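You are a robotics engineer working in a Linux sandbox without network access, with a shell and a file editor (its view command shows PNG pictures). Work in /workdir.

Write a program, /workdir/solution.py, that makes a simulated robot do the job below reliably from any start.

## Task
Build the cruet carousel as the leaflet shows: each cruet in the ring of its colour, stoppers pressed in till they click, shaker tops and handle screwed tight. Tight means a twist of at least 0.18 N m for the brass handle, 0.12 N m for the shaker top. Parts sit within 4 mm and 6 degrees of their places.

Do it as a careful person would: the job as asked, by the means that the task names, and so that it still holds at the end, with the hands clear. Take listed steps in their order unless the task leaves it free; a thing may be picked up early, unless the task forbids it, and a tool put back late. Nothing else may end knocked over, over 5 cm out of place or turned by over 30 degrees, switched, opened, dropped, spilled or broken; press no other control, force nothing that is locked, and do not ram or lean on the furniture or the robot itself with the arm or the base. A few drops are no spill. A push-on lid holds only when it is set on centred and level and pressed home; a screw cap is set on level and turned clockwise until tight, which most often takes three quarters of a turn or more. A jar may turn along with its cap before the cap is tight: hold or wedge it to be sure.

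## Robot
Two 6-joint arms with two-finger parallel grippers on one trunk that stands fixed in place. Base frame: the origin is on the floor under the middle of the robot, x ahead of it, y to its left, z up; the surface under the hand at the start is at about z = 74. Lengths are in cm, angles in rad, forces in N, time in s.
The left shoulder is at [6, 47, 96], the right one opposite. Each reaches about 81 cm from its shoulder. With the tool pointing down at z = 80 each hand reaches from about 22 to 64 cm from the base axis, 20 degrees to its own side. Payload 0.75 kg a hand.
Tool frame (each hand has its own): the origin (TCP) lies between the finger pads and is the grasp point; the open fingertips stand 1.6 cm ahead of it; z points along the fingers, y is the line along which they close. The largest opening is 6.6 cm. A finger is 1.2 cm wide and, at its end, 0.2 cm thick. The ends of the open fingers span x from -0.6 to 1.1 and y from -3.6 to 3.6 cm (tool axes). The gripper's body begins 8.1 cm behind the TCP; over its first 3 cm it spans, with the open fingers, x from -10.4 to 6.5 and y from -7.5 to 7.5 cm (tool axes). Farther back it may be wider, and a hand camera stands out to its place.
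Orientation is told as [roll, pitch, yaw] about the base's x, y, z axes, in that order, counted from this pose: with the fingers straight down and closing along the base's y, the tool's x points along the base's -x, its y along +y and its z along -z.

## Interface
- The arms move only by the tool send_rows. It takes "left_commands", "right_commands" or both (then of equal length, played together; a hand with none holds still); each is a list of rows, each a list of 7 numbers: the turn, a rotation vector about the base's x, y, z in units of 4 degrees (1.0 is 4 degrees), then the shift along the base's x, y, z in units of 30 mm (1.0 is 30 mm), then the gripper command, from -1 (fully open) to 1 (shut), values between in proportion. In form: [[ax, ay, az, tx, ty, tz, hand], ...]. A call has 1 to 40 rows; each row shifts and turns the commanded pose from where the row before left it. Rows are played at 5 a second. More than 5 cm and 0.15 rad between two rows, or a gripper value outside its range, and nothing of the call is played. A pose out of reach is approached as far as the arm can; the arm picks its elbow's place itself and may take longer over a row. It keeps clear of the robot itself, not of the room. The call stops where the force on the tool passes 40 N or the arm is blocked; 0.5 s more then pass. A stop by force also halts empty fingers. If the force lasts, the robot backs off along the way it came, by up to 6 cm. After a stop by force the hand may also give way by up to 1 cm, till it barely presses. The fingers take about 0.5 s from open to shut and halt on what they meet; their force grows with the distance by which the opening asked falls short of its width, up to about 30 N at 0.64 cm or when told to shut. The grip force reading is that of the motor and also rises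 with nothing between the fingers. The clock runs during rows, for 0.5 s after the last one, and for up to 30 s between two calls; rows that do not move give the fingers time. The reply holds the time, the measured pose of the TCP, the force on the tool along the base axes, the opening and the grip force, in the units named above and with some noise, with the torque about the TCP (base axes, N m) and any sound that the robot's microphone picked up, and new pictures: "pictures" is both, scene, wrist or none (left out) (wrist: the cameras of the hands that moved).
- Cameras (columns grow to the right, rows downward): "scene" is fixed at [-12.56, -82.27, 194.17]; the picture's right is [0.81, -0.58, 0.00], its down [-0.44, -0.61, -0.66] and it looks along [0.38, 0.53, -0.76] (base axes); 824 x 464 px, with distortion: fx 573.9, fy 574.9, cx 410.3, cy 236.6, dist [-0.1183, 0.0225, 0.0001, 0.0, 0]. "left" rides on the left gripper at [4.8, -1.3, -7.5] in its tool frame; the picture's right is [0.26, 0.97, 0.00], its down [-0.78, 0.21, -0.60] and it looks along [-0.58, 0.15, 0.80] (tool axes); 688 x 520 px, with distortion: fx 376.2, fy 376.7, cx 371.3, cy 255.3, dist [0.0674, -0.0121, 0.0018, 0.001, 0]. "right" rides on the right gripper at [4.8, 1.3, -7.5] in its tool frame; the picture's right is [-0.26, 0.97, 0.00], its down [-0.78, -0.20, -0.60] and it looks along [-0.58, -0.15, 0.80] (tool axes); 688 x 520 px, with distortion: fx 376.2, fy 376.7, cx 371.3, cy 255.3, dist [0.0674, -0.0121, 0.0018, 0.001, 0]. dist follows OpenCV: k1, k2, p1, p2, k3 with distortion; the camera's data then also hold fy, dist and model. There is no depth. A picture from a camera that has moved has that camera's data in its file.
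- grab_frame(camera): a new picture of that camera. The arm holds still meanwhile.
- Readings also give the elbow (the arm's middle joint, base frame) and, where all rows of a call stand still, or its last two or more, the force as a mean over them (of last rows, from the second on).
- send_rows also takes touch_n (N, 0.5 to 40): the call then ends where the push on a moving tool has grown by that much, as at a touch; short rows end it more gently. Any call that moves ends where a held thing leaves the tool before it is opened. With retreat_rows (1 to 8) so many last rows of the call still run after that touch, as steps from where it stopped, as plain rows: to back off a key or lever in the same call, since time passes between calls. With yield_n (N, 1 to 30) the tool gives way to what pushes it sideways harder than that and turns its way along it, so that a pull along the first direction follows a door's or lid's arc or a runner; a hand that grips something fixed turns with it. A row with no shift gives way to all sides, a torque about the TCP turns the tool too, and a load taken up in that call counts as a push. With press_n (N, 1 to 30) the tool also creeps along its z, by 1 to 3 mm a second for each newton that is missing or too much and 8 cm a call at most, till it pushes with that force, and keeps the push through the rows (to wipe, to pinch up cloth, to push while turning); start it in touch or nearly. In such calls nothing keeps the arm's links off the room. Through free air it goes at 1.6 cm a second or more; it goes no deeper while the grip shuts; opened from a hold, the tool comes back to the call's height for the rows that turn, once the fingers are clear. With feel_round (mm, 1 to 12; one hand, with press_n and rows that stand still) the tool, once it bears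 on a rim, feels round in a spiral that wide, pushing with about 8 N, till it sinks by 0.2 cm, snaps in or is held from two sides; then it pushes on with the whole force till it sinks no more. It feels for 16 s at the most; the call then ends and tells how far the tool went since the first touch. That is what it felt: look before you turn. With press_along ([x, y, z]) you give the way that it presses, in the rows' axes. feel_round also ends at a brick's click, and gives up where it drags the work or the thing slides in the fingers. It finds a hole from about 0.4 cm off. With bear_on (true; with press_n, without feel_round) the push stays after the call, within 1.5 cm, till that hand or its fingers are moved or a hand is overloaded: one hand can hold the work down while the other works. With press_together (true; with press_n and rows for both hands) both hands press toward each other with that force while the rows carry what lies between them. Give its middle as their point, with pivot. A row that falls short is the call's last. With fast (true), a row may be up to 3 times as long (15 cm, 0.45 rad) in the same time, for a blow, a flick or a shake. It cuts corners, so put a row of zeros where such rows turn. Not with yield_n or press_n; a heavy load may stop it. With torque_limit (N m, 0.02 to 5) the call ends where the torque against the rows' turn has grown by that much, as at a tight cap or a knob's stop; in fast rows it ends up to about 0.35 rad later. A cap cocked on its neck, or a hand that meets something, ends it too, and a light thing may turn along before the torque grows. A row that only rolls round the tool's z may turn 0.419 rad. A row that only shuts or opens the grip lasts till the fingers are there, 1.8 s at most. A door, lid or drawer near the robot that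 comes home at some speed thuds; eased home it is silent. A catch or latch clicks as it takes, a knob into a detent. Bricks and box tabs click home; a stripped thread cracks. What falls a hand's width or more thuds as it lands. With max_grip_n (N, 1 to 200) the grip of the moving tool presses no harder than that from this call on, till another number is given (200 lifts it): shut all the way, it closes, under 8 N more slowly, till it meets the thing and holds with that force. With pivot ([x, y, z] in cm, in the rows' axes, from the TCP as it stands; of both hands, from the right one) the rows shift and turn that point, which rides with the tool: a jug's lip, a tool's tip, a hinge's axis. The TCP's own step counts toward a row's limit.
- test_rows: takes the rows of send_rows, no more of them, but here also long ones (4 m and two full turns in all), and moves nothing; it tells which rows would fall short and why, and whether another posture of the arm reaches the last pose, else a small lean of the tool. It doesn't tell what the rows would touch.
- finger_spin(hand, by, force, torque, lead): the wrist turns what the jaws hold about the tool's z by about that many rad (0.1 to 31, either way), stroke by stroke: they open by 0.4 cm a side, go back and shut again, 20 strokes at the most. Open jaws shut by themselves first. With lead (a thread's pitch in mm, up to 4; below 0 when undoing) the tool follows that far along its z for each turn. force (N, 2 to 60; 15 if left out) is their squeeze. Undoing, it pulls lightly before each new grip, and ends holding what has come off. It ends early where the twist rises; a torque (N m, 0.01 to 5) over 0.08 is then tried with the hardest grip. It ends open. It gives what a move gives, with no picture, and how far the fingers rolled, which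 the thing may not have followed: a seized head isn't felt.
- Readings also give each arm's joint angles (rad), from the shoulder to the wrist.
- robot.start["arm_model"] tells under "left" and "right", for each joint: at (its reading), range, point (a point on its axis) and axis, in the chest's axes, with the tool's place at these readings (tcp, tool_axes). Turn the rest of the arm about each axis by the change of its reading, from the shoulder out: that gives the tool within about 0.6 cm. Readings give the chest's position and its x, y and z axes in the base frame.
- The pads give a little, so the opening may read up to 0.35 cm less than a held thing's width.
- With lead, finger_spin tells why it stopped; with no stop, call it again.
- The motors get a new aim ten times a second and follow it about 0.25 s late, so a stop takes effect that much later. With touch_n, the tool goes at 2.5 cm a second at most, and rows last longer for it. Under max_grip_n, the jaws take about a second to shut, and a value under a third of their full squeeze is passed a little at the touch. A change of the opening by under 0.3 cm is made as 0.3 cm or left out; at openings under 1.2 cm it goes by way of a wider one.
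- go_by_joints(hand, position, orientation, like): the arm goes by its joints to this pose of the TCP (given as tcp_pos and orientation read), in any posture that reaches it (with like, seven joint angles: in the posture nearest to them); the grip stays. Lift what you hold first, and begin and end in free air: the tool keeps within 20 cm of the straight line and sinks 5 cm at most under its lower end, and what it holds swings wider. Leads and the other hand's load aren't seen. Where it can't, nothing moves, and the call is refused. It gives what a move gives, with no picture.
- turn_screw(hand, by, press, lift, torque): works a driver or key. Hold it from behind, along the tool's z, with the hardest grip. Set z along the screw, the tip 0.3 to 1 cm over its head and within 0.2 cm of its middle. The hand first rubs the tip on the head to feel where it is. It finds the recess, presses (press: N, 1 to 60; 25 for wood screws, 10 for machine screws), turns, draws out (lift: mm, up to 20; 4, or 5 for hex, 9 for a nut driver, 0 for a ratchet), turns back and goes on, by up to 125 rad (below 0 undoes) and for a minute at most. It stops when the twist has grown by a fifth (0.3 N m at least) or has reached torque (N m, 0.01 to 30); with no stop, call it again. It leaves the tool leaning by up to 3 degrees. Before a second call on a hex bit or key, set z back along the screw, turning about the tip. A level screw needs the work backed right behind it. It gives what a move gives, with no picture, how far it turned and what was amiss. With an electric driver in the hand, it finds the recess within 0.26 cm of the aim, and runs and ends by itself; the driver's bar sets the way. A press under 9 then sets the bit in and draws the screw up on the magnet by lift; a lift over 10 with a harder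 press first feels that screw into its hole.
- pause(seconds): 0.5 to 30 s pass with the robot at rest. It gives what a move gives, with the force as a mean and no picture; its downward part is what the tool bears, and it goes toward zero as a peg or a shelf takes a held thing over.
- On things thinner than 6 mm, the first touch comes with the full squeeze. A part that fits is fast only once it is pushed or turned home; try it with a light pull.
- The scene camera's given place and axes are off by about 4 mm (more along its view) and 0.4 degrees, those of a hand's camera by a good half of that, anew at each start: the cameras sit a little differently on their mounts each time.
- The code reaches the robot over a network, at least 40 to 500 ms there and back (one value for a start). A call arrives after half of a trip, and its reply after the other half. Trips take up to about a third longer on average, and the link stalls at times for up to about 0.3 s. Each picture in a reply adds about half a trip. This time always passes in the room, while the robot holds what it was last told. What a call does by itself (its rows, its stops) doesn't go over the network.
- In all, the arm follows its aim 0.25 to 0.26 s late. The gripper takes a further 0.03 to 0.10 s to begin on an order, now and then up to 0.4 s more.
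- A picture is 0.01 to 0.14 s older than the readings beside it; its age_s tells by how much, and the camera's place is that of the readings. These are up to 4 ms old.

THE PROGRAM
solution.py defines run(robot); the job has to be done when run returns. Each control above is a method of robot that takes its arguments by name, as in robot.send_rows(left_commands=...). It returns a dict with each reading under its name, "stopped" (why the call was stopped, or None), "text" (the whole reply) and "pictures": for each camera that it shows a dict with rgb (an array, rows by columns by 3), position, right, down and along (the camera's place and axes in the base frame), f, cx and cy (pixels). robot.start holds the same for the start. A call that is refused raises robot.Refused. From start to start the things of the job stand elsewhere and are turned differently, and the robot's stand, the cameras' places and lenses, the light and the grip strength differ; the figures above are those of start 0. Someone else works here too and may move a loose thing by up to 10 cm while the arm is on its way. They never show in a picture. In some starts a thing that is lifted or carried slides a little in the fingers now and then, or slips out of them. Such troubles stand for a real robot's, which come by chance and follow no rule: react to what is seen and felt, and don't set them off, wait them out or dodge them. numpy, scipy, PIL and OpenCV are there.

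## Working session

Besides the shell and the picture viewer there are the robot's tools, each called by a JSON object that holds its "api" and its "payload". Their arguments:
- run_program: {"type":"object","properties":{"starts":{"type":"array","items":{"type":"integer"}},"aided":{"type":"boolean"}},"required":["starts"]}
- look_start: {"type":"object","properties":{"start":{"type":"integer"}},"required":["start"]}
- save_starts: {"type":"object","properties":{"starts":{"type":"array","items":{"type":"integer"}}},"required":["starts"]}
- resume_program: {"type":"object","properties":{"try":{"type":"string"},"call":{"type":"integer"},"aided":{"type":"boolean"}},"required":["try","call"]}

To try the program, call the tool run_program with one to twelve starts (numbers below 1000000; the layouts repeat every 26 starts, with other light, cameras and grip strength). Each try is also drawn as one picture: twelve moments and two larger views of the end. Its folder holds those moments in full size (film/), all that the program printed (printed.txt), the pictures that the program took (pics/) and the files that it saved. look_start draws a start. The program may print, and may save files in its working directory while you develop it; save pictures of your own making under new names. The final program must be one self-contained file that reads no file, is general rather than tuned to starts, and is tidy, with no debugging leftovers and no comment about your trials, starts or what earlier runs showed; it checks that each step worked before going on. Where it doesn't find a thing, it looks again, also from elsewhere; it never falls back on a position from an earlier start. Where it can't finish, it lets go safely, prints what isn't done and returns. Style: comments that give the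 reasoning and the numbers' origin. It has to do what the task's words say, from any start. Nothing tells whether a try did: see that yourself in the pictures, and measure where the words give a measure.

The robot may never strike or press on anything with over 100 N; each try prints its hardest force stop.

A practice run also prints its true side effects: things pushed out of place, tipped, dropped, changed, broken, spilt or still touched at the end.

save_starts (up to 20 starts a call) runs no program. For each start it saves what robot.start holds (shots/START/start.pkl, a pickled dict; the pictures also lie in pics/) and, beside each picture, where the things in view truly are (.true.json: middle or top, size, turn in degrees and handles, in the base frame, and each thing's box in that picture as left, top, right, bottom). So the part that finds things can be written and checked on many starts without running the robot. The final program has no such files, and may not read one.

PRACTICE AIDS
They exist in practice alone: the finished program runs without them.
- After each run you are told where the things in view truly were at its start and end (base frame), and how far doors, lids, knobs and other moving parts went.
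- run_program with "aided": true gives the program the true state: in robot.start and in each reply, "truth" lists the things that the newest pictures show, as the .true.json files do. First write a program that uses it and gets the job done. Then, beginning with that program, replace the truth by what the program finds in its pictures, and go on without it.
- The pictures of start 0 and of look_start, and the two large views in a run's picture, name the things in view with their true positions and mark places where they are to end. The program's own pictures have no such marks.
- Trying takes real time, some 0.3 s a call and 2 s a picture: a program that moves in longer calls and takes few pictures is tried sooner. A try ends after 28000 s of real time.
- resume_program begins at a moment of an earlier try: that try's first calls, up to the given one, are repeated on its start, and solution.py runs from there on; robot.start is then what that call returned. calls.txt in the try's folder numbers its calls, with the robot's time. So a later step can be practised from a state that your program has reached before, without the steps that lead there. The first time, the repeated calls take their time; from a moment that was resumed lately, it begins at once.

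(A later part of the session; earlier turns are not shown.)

```bash
cd /workdir; cat src/a_kin.py src/b_view.py src/c_calib.py
```

```text
import itertools
import math

import cv2
import numpy as np
from scipy import sparse
from scipy.optimize import linear_sum_assignment
from scipy.spatial import ConvexHull, cKDTree
from scipy.spatial.transform import Rotation

X_AXIS, Y_AXIS, UP = np.eye(3)
TOOL_DOWN = np.diag([-1.0, 1.0, -1.0])  # tool axes at roll = pitch = yaw = 0


def turn(vector):
    """Rotation matrix of a rotation vector."""
    return cv2.Rodrigues(np.asarray(vector, float))[0]


def turn_of(matrix):
    """Rotation vector of a rotation matrix."""
    return Rotation.from_matrix(matrix).as_rotvec()


def skew(v):
    """Cross-product matrices of an array of vectors."""
    m = np.zeros(v.shape[:-1] + (3, 3))
    m[..., 0, 1], m[..., 0, 2], m[..., 1, 2] = -v[..., 2], v[..., 1], -v[..., 0]
    return m - np.swapaxes(m, -1, -2)


def unit(v):
    return v / np.maximum(np.linalg.norm(v, axis=-1, keepdims=True), 1e-9)


def wrap(angle):
    return (angle + math.pi) % (2 * math.pi) - math.pi


def heading(angle):
    return np.array([math.cos(angle), math.sin(angle), 0.0])


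def attitude(yaw, lean=0.0):
    """Tool axes with the fingers leaning from the vertical towards the heading yaw.

    The line along which the fingers close stays level, so an upright part is gripped square.
    """
    return turn(UP * yaw) @ turn([0.0, -lean, 0.0]) @ TOOL_DOWN


class Pose:
    """A place p (cm) and axes R (columns)."""

    def __init__(self, p, R=None):
        self.p = np.array(p, float)
        self.R = np.eye(3) if R is None else np.array(R, float)

    def __matmul__(self, other):
        return Pose(self.p + self.R @ other.p, self.R @ other.R)

    def inverse(self):
        return Pose(-self.R.T @ self.p, self.R.T)

    def apply(self, points):
        return np.asarray(points) @ self.R.T + self.p

    def local(self, points):
        return (np.asarray(points) - self.p) @ self.R

    def shifted(self, by):
        return Pose(self.p + by, self.R)

    def moved(self, twist):
        """Shifted by twist[:3] and turned about its own origin by twist[3:] (base axes)."""
        return Pose(self.p + twist[:3], turn(twist[3:]) @ self.R)

    def twist_to(self, other):
        return np.r_[other.p - self.p, turn_of(other.R @ self.R.T)]

    def tilt(self):
        return math.acos(min(1.0, self.R[2, 2]))


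class Chain:
    """One arm's geometry, and the errors of its readings once they are calibrated.

    The errors are a constant offset in each joint, a small shift and turn of the hand camera on
    its mount, and a small shift and tilt of the arm's base.
    """

    JOINTS = [0, 1, 3, 4, 5, 6]  # the third of the seven readings is a fixed dummy
    # Their spread before calibration (cm, rad), from the robot's description: "2 to 6 degrees" at the
    # wrist, "some millimetres" in place, and 0.2 cm and 0.2 degrees for the camera, more along its view.
    SPREAD = np.r_[[0.015] * 3, [0.05] * 3, 0.17, 0.17, 0.33, [0.003] * 3, [0.5] * 3, [0.006] * 2]

    def __init__(self, start, side):
        model = start["arm_model"][side]
        chest = Pose(start["chest position"])
        self.axes = unit(np.array(model["axis"], float)[self.JOINTS])
        self.points = chest.apply(np.array(model["point"], float)[self.JOINTS])
        self.tool = Pose(chest.apply(model["tcp"]), Rotation.from_matrix(np.array(model["tool_axes"]).T).as_matrix())
        self.limits = np.array(model["range"])[self.JOINTS]
        # Refer everything to the posture with all joints at zero: the arm straight up.
        self.tool, self.axes, self.points = self.frames(-np.array(model["at"])[self.JOINTS])
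        self.shoulder = self.points[1]
        self.errors = np.zeros(len(self.SPREAD))
        self.white = np.full(3, 255.0)  # what its camera reads for a white surface

    def frames(self, q):
        """The tool's pose and each joint's axis and point at the joint angles q."""
        at = Pose(np.zeros(3))
        axes, points = [], []
        for axis, point, angle in zip(self.axes, self.points, q):
            axes.append(at.R @ axis)
            points.append(at.apply(point))
            R = turn(axis * angle)
            at = at @ Pose(point - R @ point, R)
        return at @ self.tool, np.array(axes), np.array(points)

    def jacobian(self, q, point=None):
        tool, axes, points = self.frames(q)
        return np.r_[np.cross(axes, (tool.p if point is None else point) - points).T, axes.T]

    def solve(self, pose):
        """Joint angles (elbow up, wrist bent down) for a tool pose; None if out of reach."""
        upper, fore = self.points[2] - self.shoulder, self.points[4] - self.points[2]
        a, b = np.linalg.norm(upper), np.linalg.norm(fore)
        w = pose.p - pose.R[:, 2] * np.linalg.norm(self.tool.p - self.points[4]) - self.shoulder
        d = np.linalg.norm(w)
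        if not 12.0 < d < a + b:
            return None
        crank = math.atan2(upper[0], upper[2])
        bend = math.acos((d * d - a * a - b * b) / (2 * a * b))
        swing = math.atan2(w[1], w[0])
        lift = math.atan2(math.hypot(w[0], w[1]), w[2]) - math.atan2(b * math.sin(bend), a + b * math.cos(bend))
        M = (turn(UP * swing) @ turn([0.0, lift + bend, 0.0])).T @ pose.R
        q = np.array([swing, lift - crank, bend + crank, math.atan2(M[1, 2], M[0, 2]),
                      math.acos(np.clip(M[2, 2], -1, 1)), math.atan2(M[2, 1], -M[2, 0])])
        q *= np.round(self.axes.sum(axis=1))  # the left arm counts some joints the other way
        for _ in range(2):  # the model's axes are not exactly square: polish
            q = q + np.linalg.lstsq(self.jacobian(q), self.frames(q)[0].twist_to(pose), rcond=1e-4)[0]
        return q

    def base(self):
        """The rigid motion that takes the arm from where it should stand to where it does."""
        R = turn([*self.errors[15:17], 0.0])
        return Pose(self.errors[12:15] + self.shoulder - R @ self.shoulder, R)

    def true_pose(self, q):
        return self.base() @ self.frames(q + self.errors[:6])[0]

    def correction(self, q):
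        """The rigid motion that takes the hand from where it is read to where it is."""
        return self.true_pose(q) @ self.frames(q)[0].inverse()


class Block:
    """A convex piece of the hand, lofted through rectangles (x0, x1, y0, y1, z)."""

    def __init__(self, spacing, *slices):
        corners = [(x, y, z) for x0, x1, y0, y1, z in slices for x in (x0, x1) for y in (y0, y1)]
        self.planes = np.unique(ConvexHull(corners).equations.round(5), axis=0)
        points = []
        for a, b in zip(np.array(slices), np.array(slices[1:])):
            for x0, x1, y0, y1, z in np.linspace(a, b, int(abs(b[4] - a[4]) / spacing) + 2):
                xs, ys = (np.linspace(u, v, int((v - u) / spacing) + 2) for u, v in ((x0, x1), (y0, y1)))
                points += [(x, y, z) for x in xs for y in ys if x in (x0, x1) or y in (y0, y1) or z == slices[0][4]]
        self.points = np.array(points)


# The hand in tool axes (cm). A finger's y counts outward from its pad: a blade that widens from
# the tip, then its thick root. Finger sizes are read off the hand camera's pictures; those of the
# palm, the camera's stalk and the housing opposite to it are from the robot's description.
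PAD_X, TIP_Z = 0.35, 1.6
FINGER = [Block(0.6, (-0.25, 0.95, 0.0, 0.2, TIP_Z), (-1.7, 2.7, 0.2, 2.0, -4.8)),
          Block(1.2, (-1.7, 2.7, 0.3, 2.2, -4.8), (-2.3, 3.2, 0.4, 2.2, -5.5), (-2.3, 3.2, 0.4, 2.2, -6.4),
                (-1.8, 1.8, 0.4, 2.2, -8.1))]
BODY = [Block(1.6, (-2.8, 2.8, -7.5, 7.5, -8.1), (-3.5, 3.5, -7.5, 7.5, -11.5)),
        Block(2.5, (-3.5, 3.5, -3.5, 3.5, -11.5), (-3.5, 3.5, -3.5, 3.5, -23.0)),
        Block(1.2, (2.5, 6.5, -2.8, 2.8, -6.6), (2.5, 6.5, -2.8, 2.8, -10.5)),
        Block(1.8, (-10.4, -2.8, -2.8, 2.8, -10.0), (-10.4, -2.8, -2.8, 2.8, -16.0))]


def finger_hulls(opening):
    return [np.c_[block.planes[:, :3] * [1.0, sign, 1.0], block.planes[:, 3] - block.planes[:, 1] * opening / 2]
            for sign in (1.0, -1.0) for block in FINGER]


def hand_hulls(opening):
    return finger_hulls(opening) + [block.planes for block in BODY]


def finger_points(opening):
    one = np.concatenate([block.points for block in FINGER]) + [0.0, opening / 2, 0.0]
    return np.r_[one, one * [1.0, -1.0, 1.0]]


BODY_POINTS = np.concatenate([block.points for block in BODY])


def hull_blocks(planes, points, eye, margin):
    """Whether the sight lines from points to eye pass through the hull, grown by margin."""
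    a = points @ planes[:, :3].T + planes[:, 3] - margin
    b = eye @ planes[:, :3].T + planes[:, 3] - margin
    with np.errstate(divide="ignore", invalid="ignore"):
        t = a / (a - b)
    enter = np.where(a > 0, np.where(b > 0, 2.0, t), 0.0).max(axis=1)
    leave = np.where((a <= 0) & (b > 0), t, 1.0).min(axis=1)
    return enter < leave


class View:
    """A picture with its camera; the camera's pose follows the arm's calibration."""

    def __init__(self, picture, chain, q, tool, opening):
        self.rgb = np.ascontiguousarray(picture["rgb"][:, :, :3])
        axes = np.array([picture["right"], picture["down"], picture["along"]], float).T
        self.read = Pose(picture["position"], Rotation.from_matrix(axes).as_matrix())
        self.focal = np.array([picture["f"], picture.get("fy", picture["f"])], float)
        self.centre = np.array([picture["cx"], picture["cy"]], float)
        self.dist = np.array(picture.get("dist", np.zeros(5)), float)
        self.chain, self.q, self.read_tool, self.opening = chain, q, tool, opening
        self.size = np.array(self.rgb.shape[1::-1])
        self.smooth = cv2.GaussianBlur(self.rgb, (0, 0), 0.8)  # against the grain
        self.other_hands = []  # (pose, hulls) of a hand that works in this view
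        self._clear = None
        self.update()

    def update(self):
        fix = self.chain.correction(self.q)
        self.tool = fix @ self.read_tool
        self.pose = fix @ self.read @ Pose(self.chain.errors[6:9], turn(self.chain.errors[9:12]))

    def by_errors(self):
        """How the camera's pose (shift, turn) changes with each of the arm's errors."""
        joints = self.chain.jacobian(self.q + self.chain.errors[:6], self.pose.p)
        base = np.block([[np.eye(3), -skew(self.pose.p - self.chain.shoulder)], [np.zeros((3, 3)), np.eye(3)]])
        return np.c_[joints, np.kron(np.eye(2), self.pose.R), base[:, :5]]

    def project(self, points):
        """Pixels of base-frame points; those behind or far beside the camera land off the picture."""
        c = self.pose.local(points)
        depth = np.maximum(c[..., 2], 1e-3)
        x, y = np.clip(c[..., 0] / depth, -1.6, 1.6), np.clip(c[..., 1] / depth, -1.6, 1.6)
        k1, k2, p1, p2 = self.dist[:4]
        r2 = x * x + y * y
        gain = 1 + r2 * (k1 + k2 * r2)
        u = x * gain + 2 * p1 * x * y + p2 * (r2 + 2 * x * x)
        v = y * gain + p1 * (r2 + 2 * y * y) + 2 * p2 * x * y
        return np.stack([u, v], -1) * self.focal + self.centre

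    def by_point(self, points):
        """Change of the pixels with the points (n x 2 x 3); the slight distortion is left out."""
        c = self.pose.local(points)
        J = np.zeros((len(c), 2, 3))
        J[:, 0, 0] = J[:, 1, 1] = 1 / c[:, 2]
        J[:, :, 2] = -c[:, :2] / c[:, 2:] ** 2
        return (J * self.focal[:, None]) @ self.pose.R.T

    def rays(self, pixels):
        K = np.array([[self.focal[0], 0, self.centre[0]], [0, self.focal[1], self.centre[1]], [0, 0, 1]])
        flat = cv2.undistortPoints(np.asarray(pixels, float).reshape(-1, 1, 2), K, self.dist).reshape(-1, 2)
        return unit(np.c_[flat, np.ones(len(flat))]) @ self.pose.R.T

    def on_level(self, pixels, z):
        d = self.rays(pixels)
        return self.pose.p + d * ((z - self.pose.p[2]) / np.minimum(d[:, 2], -1e-3))[:, None]

    def may_show(self, centre, size):
        """Whether any of a sphere lies in the field of view, near enough to be measured."""
        x, y, z = self.pose.local(centre)
        return abs(x) < z + 1.5 * size and abs(y) < 0.7 * z + 1.3 * size and math.hypot(x, y, z) < 42.0 + size

    def in_sight(self, points, margin=0.1):
        """Whether points lie in the picture and not behind the fingers."""
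        pixels = self.project(points)
        seen = ((pixels > 3) & (pixels < self.size - 4)).all(axis=1)
        hands = [(self.tool, finger_hulls(self.opening))] + self.other_hands
        for tool, hulls in hands if seen.any() else ():
            local, eye = tool.local(points[seen]), tool.local(self.pose.p)
            seen[seen] = ~np.any([hull_blocks(planes, local, eye, margin) for planes in hulls], axis=0)
        return seen

    def clear_at(self, pixels):
        """Like in_sight, but quick and coarse: by pixels, for things beyond the fingers."""
        if self._clear is None:
            grid = np.mgrid[0:self.size[1]:4, 0:self.size[0]:4][::-1].transpose(1, 2, 0)
            seen = self.in_sight(self.pose.p + 30.0 * self.rays(grid + 0.0), 0.2)
            self._clear = cv2.erode(seen.reshape(grid.shape[:2]).astype(np.float32), np.ones((3, 3)))
        return cv2.remap(self._clear, pixels / 4, None, cv2.INTER_NEAREST)

    def sample(self, pixels):
        """Colours at pixels."""
        flat = pixels.reshape(-1, 2).astype(np.float32)
        rows = -(-len(flat) // 1000)  # remap takes maps of limited width only
        grid = np.resize(flat, (rows, 1000, 2))
        colours = cv2.remap(self.smooth, grid, None, cv2.INTER_LINEAR, borderMode=cv2.BORDER_REPLICATE)
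        return colours.reshape(-1, 3)[:len(flat)].reshape(pixels.shape[:-1] + (3,)).astype(np.float32)


def find_features(view):
    """SIFT features of a view that are clear of the fingers: (pixels, descriptors, spread in px)."""
    grey = cv2.cvtColor(view.rgb, cv2.COLOR_RGB2GRAY)
    grey = cv2.convertScaleAbs(grey, alpha=220.0 / max(np.percentile(grey, 99), 40.0))
    keys, marks = cv2.SIFT_create(1800, contrastThreshold=0.012).detectAndCompute(grey, None)
    if len(keys) < 20:
        return np.zeros((0, 2)), np.zeros((0, 128), np.float32), np.zeros(0)
    pixels = np.array([k.pt for k in keys]) - 0.25  # SIFT's doubled picture shifts them by a quarter pixel
    free = view.in_sight(view.pose.p + 30.0 * view.rays(pixels), 0.25)
    marks = np.sqrt(marks / np.maximum(marks.sum(axis=1, keepdims=True), 1.0))
    spread = 0.5 * np.clip(np.array([k.size for k in keys]) / 4, 1, 4)
    return pixels[free], marks[free], spread[free]


def feature_tracks(views):
    """Features matched over three or more views: (view index, point index, pixel, spread, points)."""
    features = [find_features(view) for view in views]
    rays = [view.rays(f[0]) if len(f[0]) else None for view, f in zip(views, features)]
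    parent = {}

    def root(key):
        while parent.setdefault(key, key) != key:
            key = parent[key]
        return key

    for i, j in ((i, j) for i in range(len(views)) for j in range(i)):
        if rays[i] is None or rays[j] is None:
            continue
        likeness = features[i][1] @ features[j][1].T
        rows = np.arange(len(likeness))
        best = likeness.argmax(axis=1)
        mutual = likeness.argmax(axis=0)[best] == rows
        first = likeness[rows, best]
        likeness[rows, best] = 0
        a = rows[mutual & (1 - first < 0.6 * (1 - likeness.max(axis=1)))]  # Lowe's ratio, squared
        if len(a) < 15:
            continue
        flat = [(r @ v.pose.R) for r, v in ((rays[i][a], views[i]), (rays[j][best[a]], views[j]))]
        flat = [f[:, :2] / f[:, 2:] for f in flat]
        agree = cv2.findEssentialMat(flat[0], flat[1], np.eye(3), cv2.RANSAC, 0.999, 1.0 / views[i].focal[0])[1]
        if agree is not None and agree.sum() >= 12:
            for k in a[agree.ravel() > 0]:
                parent[root((i, k))] = root((j, best[k]))
    groups = {}
    for key in list(parent):
        groups.setdefault(root(key), []).append(key)
    seen, points = [], []
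    for group in groups.values():
        if len(group) < 3 or len({i for i, _ in group}) < len(group):
            continue
        d = np.array([rays[i][k] for i, k in group])
        eyes = np.array([views[i].pose.p for i, _ in group])
        across = np.eye(3) - d[:, :, None] * d[:, None, :]
        if np.linalg.eigvalsh(across.sum(axis=0))[0] < 0.01:
            continue
        point = np.linalg.solve(across.sum(axis=0), np.einsum("nij,nj->i", across, eyes))
        # The readings are off by up to some 6 degrees; a ray that misses by more is a wrong match.
        if 66.0 < point[2] < 110.0 and (np.sum(unit(point - eyes) * d, axis=1) > math.cos(0.13)).all():
            seen += [(i, len(points), *features[i][0][k], features[i][2][k]) for i, k in group]
            points.append(point)
    seen = np.array(seen).reshape(-1, 5)
    return seen[:, 0].astype(int), seen[:, 1].astype(int), seen[:, 2:4], seen[:, 4], np.array(points)


def feature_equations(views, chains, tracks, scale):
    """Normal equations (H, g) of the arms' errors from the tracks, with the points eliminated.

    Also returns a function that moves the points once the errors' step is known, and the share
    of the observations that fit. Misses beyond scale (in spreads) count less and less.
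    """
    which, point, pixel, spread, points = tracks
    n, each = len(which), len(Chain.SPREAD)
    miss, by_point, by_error = np.zeros((n, 2)), np.zeros((n, 2, 3)), np.zeros((n, 2, each * len(chains)))
    for i, view in enumerate(views):
        own = np.flatnonzero(which == i)
        X = points[point[own]]
        miss[own] = view.project(X) - pixel[own]
        by_point[own] = J = view.by_point(X)
        k = each * chains.index(view.chain)
        by_error[own, :, k:k + each] = np.concatenate([-J, J @ skew(X - view.pose.p)], axis=2) @ view.by_errors()
    size = np.linalg.norm(miss, axis=1) / spread
    weight = 1 / (spread ** 2 * (1 + (size / scale) ** 2))
    gather = sparse.csr_matrix((weight, (point, np.arange(n))), shape=(len(points), n))
    both = np.concatenate([by_point, by_error, miss[:, :, None]], axis=2)
    sums = (gather @ np.einsum("nia,nib->nab", by_point, both).reshape(n, -1)).reshape(len(points), 3, -1)
    solved = np.linalg.solve(sums[:, :, :3] + 1e-4 * np.eye(3), sums[:, :, 3:])
    rest = both[:, :, 3:].reshape(2 * n, -1)
    system = rest.T @ (rest * np.repeat(weight, 2)[:, None]) - np.einsum("pia,pib->ab", sums[:, :, 3:], solved)

    def follow(step):
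        points[:] -= solved @ np.r_[step, 1.0]

    return system[:-1, :-1], system[:-1, -1], follow, float(np.mean(size < 3))
```

```bash
cd /workdir; cat src/d_shape.py src/e_parts.py
```

```text
class Shape:
    """A solid of revolution: its section as (radius, height) corners, going out, up and back in.

    rims lists the corners that show as crisp circles (all, if left out); limbs tells whether its
    sides show too; a hole is not solid.
    """

    def __init__(self, section, rims=None, limbs=True, solid=True):
        self.section = np.array(section, float)
        self.rims = self.section[self.section[:, 0] > 0 if rims is None else np.array(rims, int)]
        self.radius, self.height = self.section.max(axis=0)
        a, b = self.section, np.roll(self.section, -1, axis=0)
        real = (a[:, 0] > 0) | (b[:, 0] > 0)
        self.a, self.b = a[real], b[real]
        self.normals = unit((self.b - self.a)[:, ::-1] * [1.0, -1.0])
        self.limbs, self.solid = limbs, solid
        # Its outer corners and the middles between them, each with all that lies below, fill it out.
        outer = np.r_[self.section, (self.a + self.b) / 2]
        hidden = ((outer[:, None] <= outer).all(axis=2) & (outer[:, None] < outer).any(axis=2)).any(axis=1)
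        self.steps = np.unique(outer[~hidden], axis=0)

    def edges(self, eye, spacing):
        """Points and tangents of the rims and limbs, as seen from eye (all in its own axes)."""
        points, tangents = [np.zeros((0, 3))], [np.zeros((0, 3))]
        for r, z in self.rims:
            phi = np.linspace(0, 2 * math.pi, int(np.clip(2 * math.pi * r / spacing, 12, 160)), endpoint=False)
            c, s = np.cos(phi), np.sin(phi)
            points.append(np.c_[r * c, r * s, np.full(len(phi), z)])
            tangents.append(np.c_[-s, c, np.zeros(len(phi))])
        off, bearing = max(math.hypot(eye[0], eye[1]), 1e-6), math.atan2(eye[1], eye[0])
        for a, b, n in zip(self.a, self.b, self.normals) if self.limbs else ():
            cosine = (a[0] - n[1] / n[0] * (eye[2] - a[1])) / off if n[0] > 0.05 else 2.0
            if abs(cosine) < 1:
                count = max(1, int(np.linalg.norm(b - a) / spacing))
                rz = a + (b - a) * ((np.arange(count) + 0.5) / count)[:, None]
                for phi in (bearing + math.acos(cosine), bearing - math.acos(cosine)):
                    lift = np.array([heading(phi), UP])
                    points.append(rz @ lift)
                    tangents.append(np.tile(unit(b - a) @ lift, (count, 1)))
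        return np.concatenate(points), np.concatenate(tangents)

    def surface(self, count=160):
        """Points spread evenly over its faces, and their normals."""
        area = np.cumsum(np.linalg.norm(self.b - self.a, axis=1) * (self.a + self.b)[:, 0])
        k = np.arange(count)
        face = np.searchsorted(area, (k + 0.5) / count * area[-1])
        rz = self.a[face] + (self.b - self.a)[face] * (0.2 + 0.6 * (k * 0.7549 % 1))[:, None]
        out = np.c_[np.cos(k * 2.39996), np.sin(k * 2.39996)]  # the golden angle
        return np.c_[out * rz[:, :1], rz[:, 1]], np.c_[out * self.normals[face, :1], self.normals[face, 1]]

    def blocks(self, points, eye):
        """Whether the sight lines from points to eye cut one of its faces (each is a cone)."""
        d = eye - points
        far = np.linalg.norm(d, axis=1, keepdims=True)
        d = d / far
        aa = (d[:, :2] ** 2).sum(axis=1, keepdims=True)
        bb = (d[:, :2] * points[:, :2]).sum(axis=1, keepdims=True)
        cc = (points[:, :2] ** 2).sum(axis=1, keepdims=True)
        nr, nz = self.normals.T
        k0, k1 = (self.normals * self.a).sum(axis=1) - nz * points[:, 2:], -nz * d[:, 2:]
        A, B, C = nr ** 2 * aa - k1 ** 2, nr ** 2 * bb - k0 * k1, nr ** 2 * cc - k0 ** 2
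        square = B * B - A * C
        hit = np.zeros(len(points), bool)
        side = self.b - self.a
        for sign in (1.0, -1.0):
            t = (-B + sign * np.sqrt(np.maximum(square, 0))) / np.where(np.abs(A) < 1e-12, 1e-12, A)
            r = np.sqrt(np.maximum(aa * t * t + 2 * bb * t + cc, 0)) - self.a[:, 0]
            z = points[:, 2:] + t * d[:, 2:] - self.a[:, 1]
            along = (r * side[:, 0] + z * side[:, 1]) / (side ** 2).sum(axis=1)
            hit |= ((square > -1e-9) & (t > 0.06) & (t < far) & (along >= 0) & (along <= 1)
                    & (np.abs(r * nr + z * nz) < 1e-3)).any(axis=1)
        return hit


class Sphere(Shape):
    """A ball resting on its origin; only its silhouette shows."""

    def __init__(self, radius):
        angles = np.linspace(0, math.pi, 9)
        super().__init__(radius * np.c_[np.sin(angles).round(6), 1 - np.cos(angles)], rims=[])

    def edges(self, eye, spacing):
        centre = UP * self.radius
        towards, sine = unit(eye - centre), self.radius / np.linalg.norm(eye - centre)
        a = unit(np.cross(towards, [0.8, 0.6, 0.0]))
        b = np.cross(towards, a)
        phi = np.linspace(0, 2 * math.pi, int(np.clip(2 * math.pi * self.radius / spacing, 16, 80)), endpoint=False)
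        c, s = np.cos(phi)[:, None], np.sin(phi)[:, None]
        return centre + self.radius * (sine * towards + math.sqrt(1 - sine ** 2) * (c * a + s * b)), c * b - s * a


class Thing:
    """A part: its pose (origin in the middle of its underside) and its pieces, each a shape with an offset."""

    def __init__(self, kind, pose):
        self.kind, self.pose = kind, pose
        self.pieces = KINDS[kind]
        self.radius = self.pieces[0][0].radius
        self.height = self.pieces[0][0].height
        self.size = math.hypot(self.radius, self.height / 2) + 0.1  # of a sphere that holds it

    def middle(self):
        return self.pose.apply(UP * self.height / 2)

    def skin(self):
        """Points all over it, in its own axes."""
        shape = self.pieces[0][0]
        out = np.array([heading(a) for a in np.arange(20) * math.pi / 10])
        return np.concatenate([shape.surface(int(40 + 6 * self.radius ** 2))[0]] + [out * r + UP * z for r, z in shape.section])

    def upright(self):
        return self.pose.tilt() < 0.35

    def away(self, point):
        """The level distance of its middle from a point, or from many."""
        return np.linalg.norm(np.asarray(point)[..., :2] - self.middle()[:2], axis=-1)

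    def posts(self):
        """Upright cylinders (x, y, radius, top) that together hold it."""
        if self.upright():
            return np.array([[*p[:2], r, p[2]] for shape, offset in self.pieces if shape.solid
                             for r, z in shape.steps for p in [self.pose.apply(offset + UP * z)]])
        section = self.pieces[0][0].section
        return np.array([[*p[:2], self.radius, p[2] + self.radius * math.sin(self.pose.tilt())]
                         for p in self.pose.apply(np.outer(np.linspace(0.15, 0.85, 4) * section[:, 1].max(), UP))])

    def blocks(self, points, eye):
        points, eye = self.pose.local(points), self.pose.local(eye)
        near = np.linalg.norm(np.cross(unit(eye - points), UP * self.height / 2 - points), axis=1) < self.size
        hit = np.zeros(len(points), bool)
        if near.any():
            for shape, offset in self.pieces:
                if shape.solid:
                    hit[near] |= shape.blocks(points[near] - offset, eye - offset)
        return hit

    def visible(self, points, view, others):
        keep = view.in_sight(points)
        for thing in [self] + [t for t in others if t is not self]:
            if keep.any() and (thing is self or thing.may_hide(self, view.pose.p)):
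                keep[keep] = ~thing.blocks(points[keep], view.pose.p)
        return keep

    def may_hide(self, other, eye):
        a, b = self.middle() - eye, other.middle() - eye
        near, far = np.linalg.norm(a), np.linalg.norm(b)
        return (near - self.size < far + other.size
                and np.linalg.norm(a / near - b / far) < 1.3 * (self.size / near + other.size / far))

    def colours(self, views, others=(), piece=0):
        """Colours from all over one piece's visible surface, as shares of the cameras' white."""
        shape, offset = self.pieces[piece]
        points, normals = shape.surface()
        points, normals = self.pose.apply(points + offset), normals @ self.pose.R.T
        colours = [np.zeros((0, 3))]
        for view in views:
            facing = points[np.sum(unit(view.pose.p - points) * normals, axis=1) > 0.4]
            facing = facing[self.visible(facing, view, others)]
            if len(facing):
                colours.append(view.sample(view.project(facing)) / view.chain.white)
        return np.concatenate(colours)

    def glint(self, views, others=()):
        """How much a ball's mirror image of the lamp stands out, as a share of white.

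        From any side that image lies at the ball's focus, half its radius above its middle.
        """
        focus, rises = self.pose.p + UP * 1.5, []
        ring = np.array([heading(a) for a in np.arange(12) * math.pi / 6])[:, :2]
        for view in views:
            if view.may_show(focus, 0.0) and self.visible(self.pose.p[None] + UP * 2.0, view, others)[0]:
                offsets = np.multiply.outer([0.0, 0.15, 0.3, 0.7], ring) * view.focal / view.pose.local(focus)[2]
                pale = (view.sample(view.project(focus) + offsets) / view.chain.white).min(axis=-1)
                rises.append(pale[:3].max() - np.percentile(pale[3], 70))
        return float(np.median(rises)) if rises else 0.0

    def outline(self, view, others=(), pixels=5.0):
        """Its visible edges in a view, about that many pixels apart: points and picture normals."""
        eye = self.pose.local(view.pose.p)
        if not view.may_show(self.middle(), self.size):
            return np.zeros((0, 3)), np.zeros((0, 2))
        spacing = pixels * max(np.linalg.norm(eye), 6.0) / view.focal[0]
        parts = [shape.edges(eye - offset, spacing) for shape, offset in self.pieces]
        points = self.pose.apply(np.concatenate([p + offset for (p, _), (_, offset) in zip(parts, self.pieces)]))
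        tangents = np.concatenate([t for _, t in parts]) @ self.pose.R.T
        keep = self.visible(points, view, others)
        points, tangents = points[keep], tangents[keep]
        along = unit(view.project(points + 0.01 * tangents) - view.project(points))
        return points, along[:, ::-1] * [1.0, -1.0]


def edge_strength(view, pixels, normals, reach):
    """Colour contrast across each edge, at offsets of half a pixel out to reach on both sides."""
    steps = np.arange(-2 * reach - 2, 2 * reach + 3) * 0.5
    line = pixels[:, None] + steps[None, :, None] * normals[:, None]
    aside = normals[:, None, ::-1] * [1.5, -1.5]
    colours = view.sample(np.stack([line - aside, line, line + aside])).mean(axis=0)
    # Dividing by the brightness's root keeps edges in the shade comparable with those in the light.
    change = colours[:, 4:] - colours[:, :-4]
    return np.linalg.norm(change, axis=2) / np.sqrt(colours[:, 2:-2].mean(axis=2) + 15.0), steps[2:-2]


def nearest_edges(view, pixels, normals, reach):
    """For each predicted edge the offset (px) of the best edge near it, and how clear that is (0..1)."""
    strength, steps = edge_strength(view, pixels, normals, int(math.ceil(reach)) + 1)
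    mid = strength[:, 1:-1]
    peak = (mid >= strength[:, :-2]) & (mid > strength[:, 2:])
    clear = mid ** 2 / (mid ** 2 + 0.9 ** 2)  # the grain alone gives about 0.3
    merit = np.where(peak, clear * np.sqrt(np.sqrt(mid)) * np.exp(-(steps[1:-1] / reach) ** 2), 0.0)
    k, rows = merit.argmax(axis=1), np.arange(len(pixels))
    left, top, right = (strength[rows, k + i] for i in range(3))
    offset = steps[k + 1] + 0.25 * (left - right) / np.minimum(left - 2 * top + right, -1e-6)
    found = merit[rows, k] > 0
    return np.where(found, offset, 0.0), np.where(found, clear[rows, k], 0.0)


def edge_equations(thing, view, others, reach):
    """Edge misses of a thing in a view: (change with its twist, misses in px, weights, points)."""
    points, normals = thing.outline(view, others)
    if len(points) < 4:
        return np.zeros((0, 6)), np.zeros(0), np.zeros(0), np.zeros((0, 3))
    offset, clear = nearest_edges(view, view.project(points), normals, reach)
    across = np.einsum("ni,nij->nj", normals, view.by_point(points))
    weight = clear / (1 + (offset / (0.35 * reach + 0.3)) ** 2) ** 2
    return np.c_[across, np.cross(points - thing.pose.p, across)], offset, weight, points


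def fit(loose, views, others=(), reaches=(8, 5, 3, 2, 2), trusted=None):
    """Moves things until their edges lie on those of the pictures; returns for each the share that do.

    loose lists (things, spread): these things may be off together, about the first one's origin, by
    six sizes (cm, rad) along the base axes, or by twists given as rows. Each view but the trusted
    one may be shifted by the half millimetre that the calibration leaves.
    """
    bases = [np.diag(spread) if np.ndim(spread) == 1 else np.array(spread) for _, spread in loose]
    bases = [basis[np.abs(basis).sum(axis=1) > 0] for basis in bases]
    ends = np.cumsum([0] + [len(basis) for basis in bases])
    twists = {thing: np.zeros((ends[-1], 6)) for group, _ in loose for thing in group}
    for (group, _), basis, first in zip(loose, bases, ends):
        for thing in group:
            swing = np.cross(basis[:, 3:], thing.pose.p - group[0].pose.p)
            twists[thing][first:first + len(basis)] = np.c_[basis[:, :3] + swing, basis[:, 3:]]
    total, others = np.zeros(ends[-1]), list(dict.fromkeys([*twists, *others]))
    for reach in reaches:
        H, g = np.eye(len(total)), -total
        tally = {thing: np.array([0.0, 5.0]) for thing in twists}
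        for view in views:
            N = np.zeros((len(total) + 4,) * 2)
            for thing, twist in twists.items():
                J, offset, weight, _ = edge_equations(thing, view, others, reach)
                A = np.c_[J[:, :3] * (0.0 if view is trusted else 0.05), J @ twist.T, offset]
                N += A.T @ (A * weight[:, None])
                tally[thing] += weight.sum(), len(weight)
            N = N[3:, 3:] - N[3:, :3] @ np.linalg.solve(N[:3, :3] + np.eye(3), N[:3, 3:])
            H, g = H + N[:-1, :-1], g + N[:-1, -1]
        step = np.linalg.solve(H, g)
        total = total + step
        for thing, twist in twists.items():
            thing.pose = thing.pose.moved(step @ twist)
    # A ball mirrors its surroundings, so its faint edge says little about whether it is there.
    return {thing: thing.glint(views, others) if thing.kind == "ball" else good / count
            for thing, (good, count) in tally.items()}


def shift_grid(first, second, reach, step):
    """Twists that shift along two directions by up to reach."""
    ticks = np.arange(-round(reach / step), round(reach / step) + 1) * step
    return np.array([np.r_[a * first + b * second, 0, 0, 0] for a in ticks for b in ticks if math.hypot(a, b) <= reach])


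def scan(things, twists, views, others=()):
    """Tries things at many small motions about the first one's origin, and makes the one that matches best.

    This finds the right edges where fit, which goes to the nearest ones, would settle on wrong ones.
    """
    origin, others = things[0].pose.p, list(dict.fromkeys([*things, *others]))
    turns = Rotation.from_rotvec(twists[:, 3:]).as_matrix()
    score = np.zeros(len(twists))
    for view in views:
        points, normals = (np.concatenate(part) for part in zip(*[thing.outline(view, others, 8.0) for thing in things]))
        if len(points):
            pixels = view.project((points - origin) @ turns.transpose(0, 2, 1) + origin + twists[:, None, :3])
            across, along = (np.sum((np.sqrt(view.sample(pixels + d) + 15) - np.sqrt(view.sample(pixels - d) + 15)) ** 2, axis=-1)
                             for d in (1.3 * normals, normals[:, ::-1] * [1.3, -1.3]))
            score += (across / (across + 3 * along + 0.3)).sum(axis=1)
    size = np.linalg.norm(twists, axis=1)
    best = np.argmax((score + 1) * (1 - 0.06 * (size / size.max()) ** 2))  # in a tie, the smaller motion
    for thing in things:
        thing.pose = Pose(origin + twists[best, :3] + turns[best] @ (thing.pose.p - origin), turns[best] @ thing.pose.R)


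TABLE = 74.0  # from the robot's description
TRAY = 74.5  # the trays' floors are 5 mm thick
POCKET_CIRCLE, RING_CIRCLE = 4.6, 6.8


def _one(*args, **kwargs):
    return [(Shape(*args, **kwargs), np.zeros(3))]


def _around(shape, radius, count):
    return [(shape, radius * heading(2 * math.pi * k / count)) for k in range(count)]


# The kit's parts (cm), measured by fitting these sections to close views from several sides.
_SHAKER = _one([(0, 0), (1.82, 0), (2.0, 0.25), (2.0, 4.23), (1.4, 4.66), (1.4, 6.0), (1.03, 6.0), (1.03, 4.6),
                (0, 4.6)], rims=[1, 3, 4, 5, 6])
_BOTTLE = _one([(0, 0), (1.8, 0), (2.0, 0.27), (1.98, 4.88), (1.08, 6.27), (1.08, 7.62), (0.65, 7.62), (0.65, 6.2),
                (0, 6.2)], rims=[1, 4, 5, 6])
KINDS = {
    "foot": _one([(0, 0), (8.5, 0), (8.5, 1.0), (8.02, 1.55), (5.32, 1.55), (3.89, 1.55), (0.6, 1.55), (0.6, 6.7),
                  (0.5, 6.88), (0.4, 6.88), (0.4, 9.0), (0.28, 9.15), (0, 9.15)], rims=[1, 2, 3, 4, 5, 6, 8, 11]),
    "cage": _one([(0.65, 0), (6.1, 0), (6.1, 1.0), (1.4, 1.0), (1.4, 1.87), (0.65, 1.87)])
    + _around(Shape([(1.06, 0), (1.2, 0), (1.2, 1.0), (1.06, 1.0)], rims=[3], limbs=False, solid=False),
              POCKET_CIRCLE, 6),
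    "ball": [(Sphere(1.0), np.zeros(3))],
    "platter": _one([(0.65, 0), (9.8, 0), (9.8, 0.87), (9.65, 1.0), (1.69, 1.0), (1.69, 3.22), (0.68, 3.22)],
                    rims=[1, 2, 4, 5, 6])
    + _around(Shape([(0, 1.0), (2.42, 1.0), (2.42, 1.8), (2.32, 1.8), (2.13, 1.58), (2.13, 1.03), (0, 1.03)],
                    rims=[1, 2, 4, 5]), RING_CIRCLE, 5),
    "collar": _one([(0.45, 0), (1.4, 0), (1.4, 0.8), (0.52, 0.8)]),
    "handle": _one([(0, 0), (1.26, 0), (1.26, 1.59), (0.55, 2.09), (0.55, 4.3), (1.27, 4.61), (1.27, 5.81),
                    (0.78, 6.33), (0, 6.33)]),
    "pepper": _SHAKER,
    "salt": _SHAKER,
    "chilli": _one([(0, 0), (1.85, 0), (2.0, 0.22), (2.0, 4.8), (1.64, 4.8), (1.64, 0.8), (0, 0.8)], rims=[1, 3, 4]),
    "vinegar": _BOTTLE,
    "soy": _BOTTLE,
    "lid": _one([(0, 0), (1.5, 0), (1.5, 0.68), (2.0, 0.68), (2.0, 0.98), (0.69, 1.42), (0.69, 2.58), (0.5, 2.8),
                 (0, 2.8)]),
    "stopper": _one([(0, 0), (0.5, 0), (0.63, 0.15), (0.63, 0.9), (1.1, 0.9), (1.1, 2.2), (0.8, 2.58), (0, 2.58)],
                    rims=[1, 4, 6]),
    "top": _one([(0, 0), (1.66, 0), (1.66, 1.56), (0, 1.56)]),
}

COUNTS = {**dict.fromkeys(KINDS, 1), "ball": 6, "stopper": 2, "top": 2}
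CRUETS = ("soy", "vinegar", "chilli", "salt", "pepper")

# Colours as shares of white. A cruet's is the mean of its own and that of its ring, which is lit from above.
COLOURS = {"soy": (0.15, 0.15, 0.14), "vinegar": (0.5, 0.16, 0.13), "chilli": (0.24, 0.41, 0.3),
           "salt": (0.68, 0.68, 0.66), "pepper": (0.17, 0.25, 0.4), "lid": (0.3, 0.5, 0.36),
           "handle": (0.4, 0.27, 0.06), "collar": (0.55, 0.42, 0.11), "stopper": (0.72, 0.7, 0.66),
           "top": (0.55, 0.55, 0.53), "ball": (0.42, 0.38, 0.32)}


def colour_gap(colours, kind):
    """How unlike a kind the median of some colours is: by hue, and less by brightness, which shade changes."""
    r, g, b = np.log((np.median(colours, axis=0) + 0.03) / (np.array(COLOURS[kind]) + 0.03))
    return math.hypot(r - g, b - g, 0.5 * g)
```

```bash
cd /workdir; cat src/f_find.py
```

```text
def calibrate(views, chains, tracks, things=(), rounds=12):
    """Finds both arms' reading errors from the feature tracks and, once found, the parts' edges.

    The features tie the views together; the parts, which stand at known heights, fix the rest.
    Returns the share of the features that fit.
    """
    prior, each = np.tile(Chain.SPREAD, len(chains)) ** -2.0, len(Chain.SPREAD)
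    for k in range(rounds):
        H, g, follow, share = feature_equations(views, chains, tracks, 1.5 if things else max(1.5, 40 * 0.6 ** k))
        H, g = H + np.diag(prior), g + prior * np.concatenate([chain.errors for chain in chains])
        solutions = []
        for thing in things:
            rows = [np.zeros((0, len(g) + 4))]
            for view in views:
                J, offset, weight, points = edge_equations(thing, view, things, max(2.0, 6.0 - 1.5 * k))
                by_error = np.zeros((len(J), len(g)))
                first = each * chains.index(view.chain)
                by_camera = -np.c_[J[:, :3], np.cross(points - view.pose.p, J[:, :3])]
                by_error[:, first:first + each] = by_camera @ view.by_errors()
                # Neighbouring edge points err alike: a part counts for some 40 of them in a view.
                weight = weight * 40.0 / (40.0 + weight.sum()) / 0.5 ** 2
                rows.append(np.c_[J[:, [0, 1, 5]], by_error, -offset] * np.sqrt(weight)[:, None])
            A = np.concatenate(rows)
            N = A.T @ A
            solved = np.linalg.solve(N[:3, :3] + np.diag([1.0, 1.0, 100.0]), N[:3, 3:])
            N = N[3:, 3:] - N[3:, :3] @ solved
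            H, g = H + N[:-1, :-1], g + N[:-1, -1]
            solutions.append(solved)
        step = -np.linalg.solve(H, g)
        follow(step)
        for thing, solved in zip(things, solutions):
            x, y, spin = -solved @ np.r_[step, 1.0]
            thing.pose = thing.pose.moved(np.array([x, y, 0, 0, 0, spin]))
        for i, chain in enumerate(chains):
            chain.errors += step[each * i:each * i + each]
        for view in views:
            view.update()
    return share


class Chart:
    """A patch of the table as the views show it from above, level by level."""

    def __init__(self, views, low, high, cell=0.1):
        self.views, self.cell = views, cell
        self.xs, self.ys = (np.arange(a, b, cell) for a, b in zip(low, high))
        self.fields = {}

    def points(self, z, stride=1):
        x, y = np.meshgrid(self.xs[::stride], self.ys[::stride], indexing="ij")
        return np.stack([x, y, np.full(x.shape, z)], axis=-1)

    def from_above(self, view, z):
        """A view redrawn on the level z: (slices of the chart, colours, weights); None if it shows none of it."""
        coarse = self.points(z, 8)
        pixels = view.project(coarse).astype(np.float32)
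        rise = view.pose.p - coarse
        far = np.linalg.norm(rise, axis=-1)
        # Far and slanting parts of a view are too coarse to count.
        weight = view.clear_at(pixels) * np.clip(2.5 * (rise[..., 2] / far - 0.35), 0, 1) * np.clip((50 - far) / 20, 0, 1)
        i, j = np.nonzero(weight)
        if len(i) < 4 or i.min() == i.max() or j.min() == j.max():
            return None
        part = np.s_[i.min():i.max() + 1, j.min():j.max() + 1]
        size = (8 * (j.max() - j.min()), 8 * (i.max() - i.min()))
        fine = [cv2.warpAffine(a[part].astype(np.float32), np.diag([8.0, 8.0, 1.0])[:2], size) for a in (pixels, weight)]
        return (np.s_[8 * i.min():8 * i.max(), 8 * j.min():8 * j.max()],
                cv2.remap(view.smooth, fine[0], None, cv2.INTER_LINEAR).astype(np.float32), fine[1] * view.clear_at(fine[0]))

    def field(self, z):
        """The mean direction of edges on a level: cosine and sine of twice their normal's angle, by their strength.

        Edges that truly lie on the level agree between the views; all others average out.
        """
        z = round(z, 1)
        if z not in self.fields:
            total = np.zeros((3, len(self.xs), len(self.ys)), np.float32)
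            for view in self.views:
                drawn = self.from_above(view, z)
                if drawn:
                    part, colours, weight = drawn
                    root = np.sqrt(colours + 15.0)  # as in edge_strength
                    gx, gy = (cv2.Sobel(root, cv2.CV_32F, *order) for order in ((0, 1), (1, 0)))
                    xx, yy, xy = (np.einsum("ijk,ijk->ij", a, b) for a, b in ((gx, gx), (gy, gy), (gx, gy)))
                    total[:, part[0], part[1]] += weight * np.array([xx - yy, 2 * xy, xx + yy + 1.5]) / (xx + yy + 1.5)
            self.fields[z] = (total[:2] / (total[2] + 0.15)).astype(np.float16)
        return self.fields[z]

    def match(self, points, tangents):
        """How well edges through these points, with x and y counted from each place of the chart, show (up to 1)."""
        n = int(np.abs(points[:, :2]).max() / self.cell) + 3
        cells = np.round(points[:, :2] / self.cell).astype(int) + n
        twice = 2 * np.arctan2(tangents[:, 0], -tangents[:, 1])
        score = np.zeros((len(self.xs), len(self.ys)), np.float32)
        for z in np.unique(points[:, 2].round(1)):
            own = points[:, 2].round(1) == z
            for field, part in zip(self.field(z), (np.cos, np.sin)):
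                kernel = np.zeros((2 * n + 1, 2 * n + 1), np.float32)
                np.add.at(kernel, tuple(cells[own].T), part(twice[own]) / len(points))
                score += cv2.filter2D(field.astype(np.float32), -1, cv2.GaussianBlur(kernel, (0, 0), 0.7),
                                      borderType=cv2.BORDER_CONSTANT)
        return score

    def glints(self, z):
        """How far small white spots on a level stand out from their surroundings, as a share of white."""
        total = np.zeros((2, len(self.xs), len(self.ys)), np.float32)
        disc = cv2.getStructuringElement(cv2.MORPH_ELLIPSE, (int(1.1 / self.cell),) * 2)
        for view in self.views:
            drawn = self.from_above(view, z)
            if drawn:
                part, colours, weight = drawn
                spots = cv2.morphologyEx((colours / view.chain.white).min(axis=2).astype(np.float32), cv2.MORPH_TOPHAT, disc)
                total[:, part[0], part[1]] += weight * np.array([spots, np.ones_like(spots)])
        return total[0] / (total[1] + 0.15)

    def peaks(self, score, count):
        """The cells of the highest scores that lie at least 1.2 cm apart."""
        cells, score, n = [], score.copy(), int(1.2 / self.cell)
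        for _ in range(count):
            i, j = np.unravel_index(score.argmax(), score.shape)
            cells.append((i, j))
            score[max(i - n, 0):i + n + 1, max(j - n, 0):j + n + 1] = -1
        return cells


# The circles (radius, height) by which each kind is first spotted from above.
MARKS = {
    "foot": [(5.32, 1.55), (3.89, 1.55), (8.5, 1.0)],
    "cage": [(6.1, 1.0), (0.65, 1.87)],
    "platter": [(9.8, 0.95), (1.69, 3.22)],
    "collar": [(1.4, 0.8), (0.5, 0.8)],
    "handle": [(0.78, 6.33), (1.27, 5.81)],
    "pepper": [(1.4, 6.0), (1.03, 6.0)],
    "salt": [(1.4, 6.0), (1.03, 6.0)],
    "chilli": [(2.0, 4.8), (1.64, 4.8)],
    "vinegar": [(1.08, 7.62), (0.65, 7.62)],
    "soy": [(1.08, 7.62), (0.65, 7.62)],
    "lid": [(2.0, 0.98)],
    "stopper": [(0.8, 2.58), (1.1, 2.0)],
    "top": [(1.66, 1.56)],
}


def rests(kind):
    """The poses in which a part can rest on level ground at height zero, the upright one first."""
    shape = KINDS[kind][0][0]
    poses = [Pose(np.zeros(3))]
    if kind not in ("foot", "cage", "platter", "ball"):
        section = np.r_[shape.section, shape.section * [-1, 1]]
        corners = section[ConvexHull(section).vertices]
        centre = np.array([0.0, shape.surface()[0][:, 2].mean()])
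        for a, b in zip(corners, np.roll(corners, -1, axis=0)):
            nr, nz = unit((b - a)[::-1] * [1.0, -1.0])
            if nr > 0.1 and 0.15 < (centre - a) @ (b - a) / ((b - a) @ (b - a)) < 0.85:
                poses.append(Pose(UP * (a @ [nr, nz]), turn([0.0, math.atan2(nr, -nz), 0.0])))
    return poses


def matches(chart, thing):
    """For each yaw that matters, how well a thing at its height would show at each place of the chart."""
    rest = thing.pose
    if thing.kind == "ball":
        yield 0.0, chart.glints(rest.p[2] + 1.5)
    elif thing.upright():
        ring = np.array([heading(a) for a in np.arange(400) * math.pi / 200])
        marks = [(r * ring + UP * (rest.p[2] + z), np.cross(UP, ring)) for r, z in MARKS[thing.kind]]
        yield 0.0, chart.match(*(np.concatenate(part) for part in zip(*marks)))
    else:
        # Its edges as seen from above, as far as they run level, each put on the nearest half centimetre.
        eye = rest.local(thing.middle() + [0.1, 0.1, 60.0])
        points, tangents = thing.pieces[0][0].edges(eye, 0.05)
        points, tangents = rest.apply(points), tangents @ rest.R.T
        keep = (np.abs(tangents[:, 2]) < 0.6) & ~thing.blocks(points, rest.apply(eye))
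        points, tangents = points[keep] - thing.middle() * [1, 1, 0], tangents[keep]
        points[:, 2] = np.round(points[:, 2] * 2) / 2
        for yaw in np.arange(24) * math.pi / 12:
            yield yaw, chart.match(points @ turn(UP * yaw).T, tangents @ turn(UP * yaw).T)


def candidates(chart, kind, rest, free, count):
    """Things of a kind, resting in the pose rest, at the likeliest of the chart's free places."""
    thing = Thing(kind, rest)
    score, best_yaw = np.full(free.shape, -1.0), np.zeros(free.shape)
    for yaw, trial in matches(chart, thing):
        better = free & (trial > score)
        score[better], best_yaw[better] = trial[better], yaw
    things = []
    for i, j in chart.peaks(score, count):
        if score[i, j] > 0.15:
            spun = Pose([chart.xs[i], chart.ys[j], 0.0], turn(UP * best_yaw[i, j]))
            things.append(Thing(kind, spun @ rest.shifted(-thing.middle() * [1, 1, 0])))
            if len(thing.pieces) > 1:
                find_spin(things[-1], chart.views)
    return things


def find_spin(thing, views, others=()):
    """Turns the cage or the platter about its axis until its pockets or rings lie on those of the pictures.

    It turns by half their pitch at the most, so each piece keeps its number.
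    """
    pitch = 2 * math.pi / (len(thing.pieces) - 1)
    shape, offset = thing.pieces[1]
    spins = np.arange(-0.5, 0.5, 0.01) * pitch
    phi = np.arange(20) * math.pi / 10
    out = np.c_[np.cos(phi), np.sin(phi), 0 * phi]
    centres = np.array([[turn(UP * spin) @ piece[1] for piece in thing.pieces[1:]] for spin in spins])
    total, count = np.zeros(len(spins)), np.zeros(len(spins))
    for view in views:
        if view.may_show(thing.middle(), thing.size):
            # Inside a pocket or ring the colour is another than just outside.
            inner, outer = (view.project(thing.pose.apply(centres[:, :, None] + out * (shape.radius + d)
                                                          + UP * (shape.height + 1.0) / 2)) for d in (-0.45, 0.45))
            flat = inner.reshape(len(spins), -1, 2).astype(np.float32)
            clear = view.clear_at(flat) * view.clear_at(outer.reshape(flat.shape).astype(np.float32))
            change = np.linalg.norm(np.sqrt(view.sample(inner) + 15) - np.sqrt(view.sample(outer) + 15), axis=-1)
            total += (np.minimum(change, 3.0).reshape(clear.shape) * clear).sum(axis=1)
            count += clear.sum(axis=1)
    thing.pose = Pose(thing.pose.p, thing.pose.R @ turn(UP * spins[np.argmax(total / (count + 10))]))


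class Plate:
    """A flat rectangle with round corners that lies roughly square to the robot: a tray or the ball strip."""

    def __init__(self, pose, half, corner):
        self.pose, self.half, self.corner = pose, np.array(half), corner

    def border(self, spacing, inset=0.0):
        """Points and tangents along its straight edges."""
        points, tangents = [], []
        for axis, sign in ((0, 1), (0, -1), (1, 1), (1, -1)):
            length = self.half[1 - axis] - max(self.corner, inset)
            for t in np.linspace(-length, length, int(2 * length / spacing) + 2):
                points.append(np.eye(3)[axis] * sign * (self.half[axis] - inset) + np.eye(3)[1 - axis] * t)
                tangents.append(np.eye(3)[1 - axis])
        return self.pose.apply(points), np.array(tangents) @ self.pose.R.T

    def outside(self, points):
        """How far points lie outside it, seen from above; below zero within."""
        beyond = np.abs((points[..., :2] - self.pose.p[:2]) @ self.pose.R[:2, :2]) - self.half
        return np.linalg.norm(np.maximum(beyond, 0), axis=-1) + np.minimum(beyond.max(axis=-1), 0)


def find_plate(chart, half, corner, z, allowed):
    """The best match for a plate with its top at z and its middle at an allowed place: (score, plate)."""
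    best = (-1.0, None)
    for yaw in np.radians(np.arange(-15.0, 15.1)):
        plate = Plate(Pose(UP * z, turn(UP * yaw)), half, corner)
        score = np.where(allowed, chart.match(*plate.border(chart.cell)), -1)
        (i, j), = chart.peaks(score, 1)
        plate.pose.p[:2] = chart.xs[i], chart.ys[j]
        best = max(best, (score[i, j], plate), key=lambda b: b[0])
    return best
```

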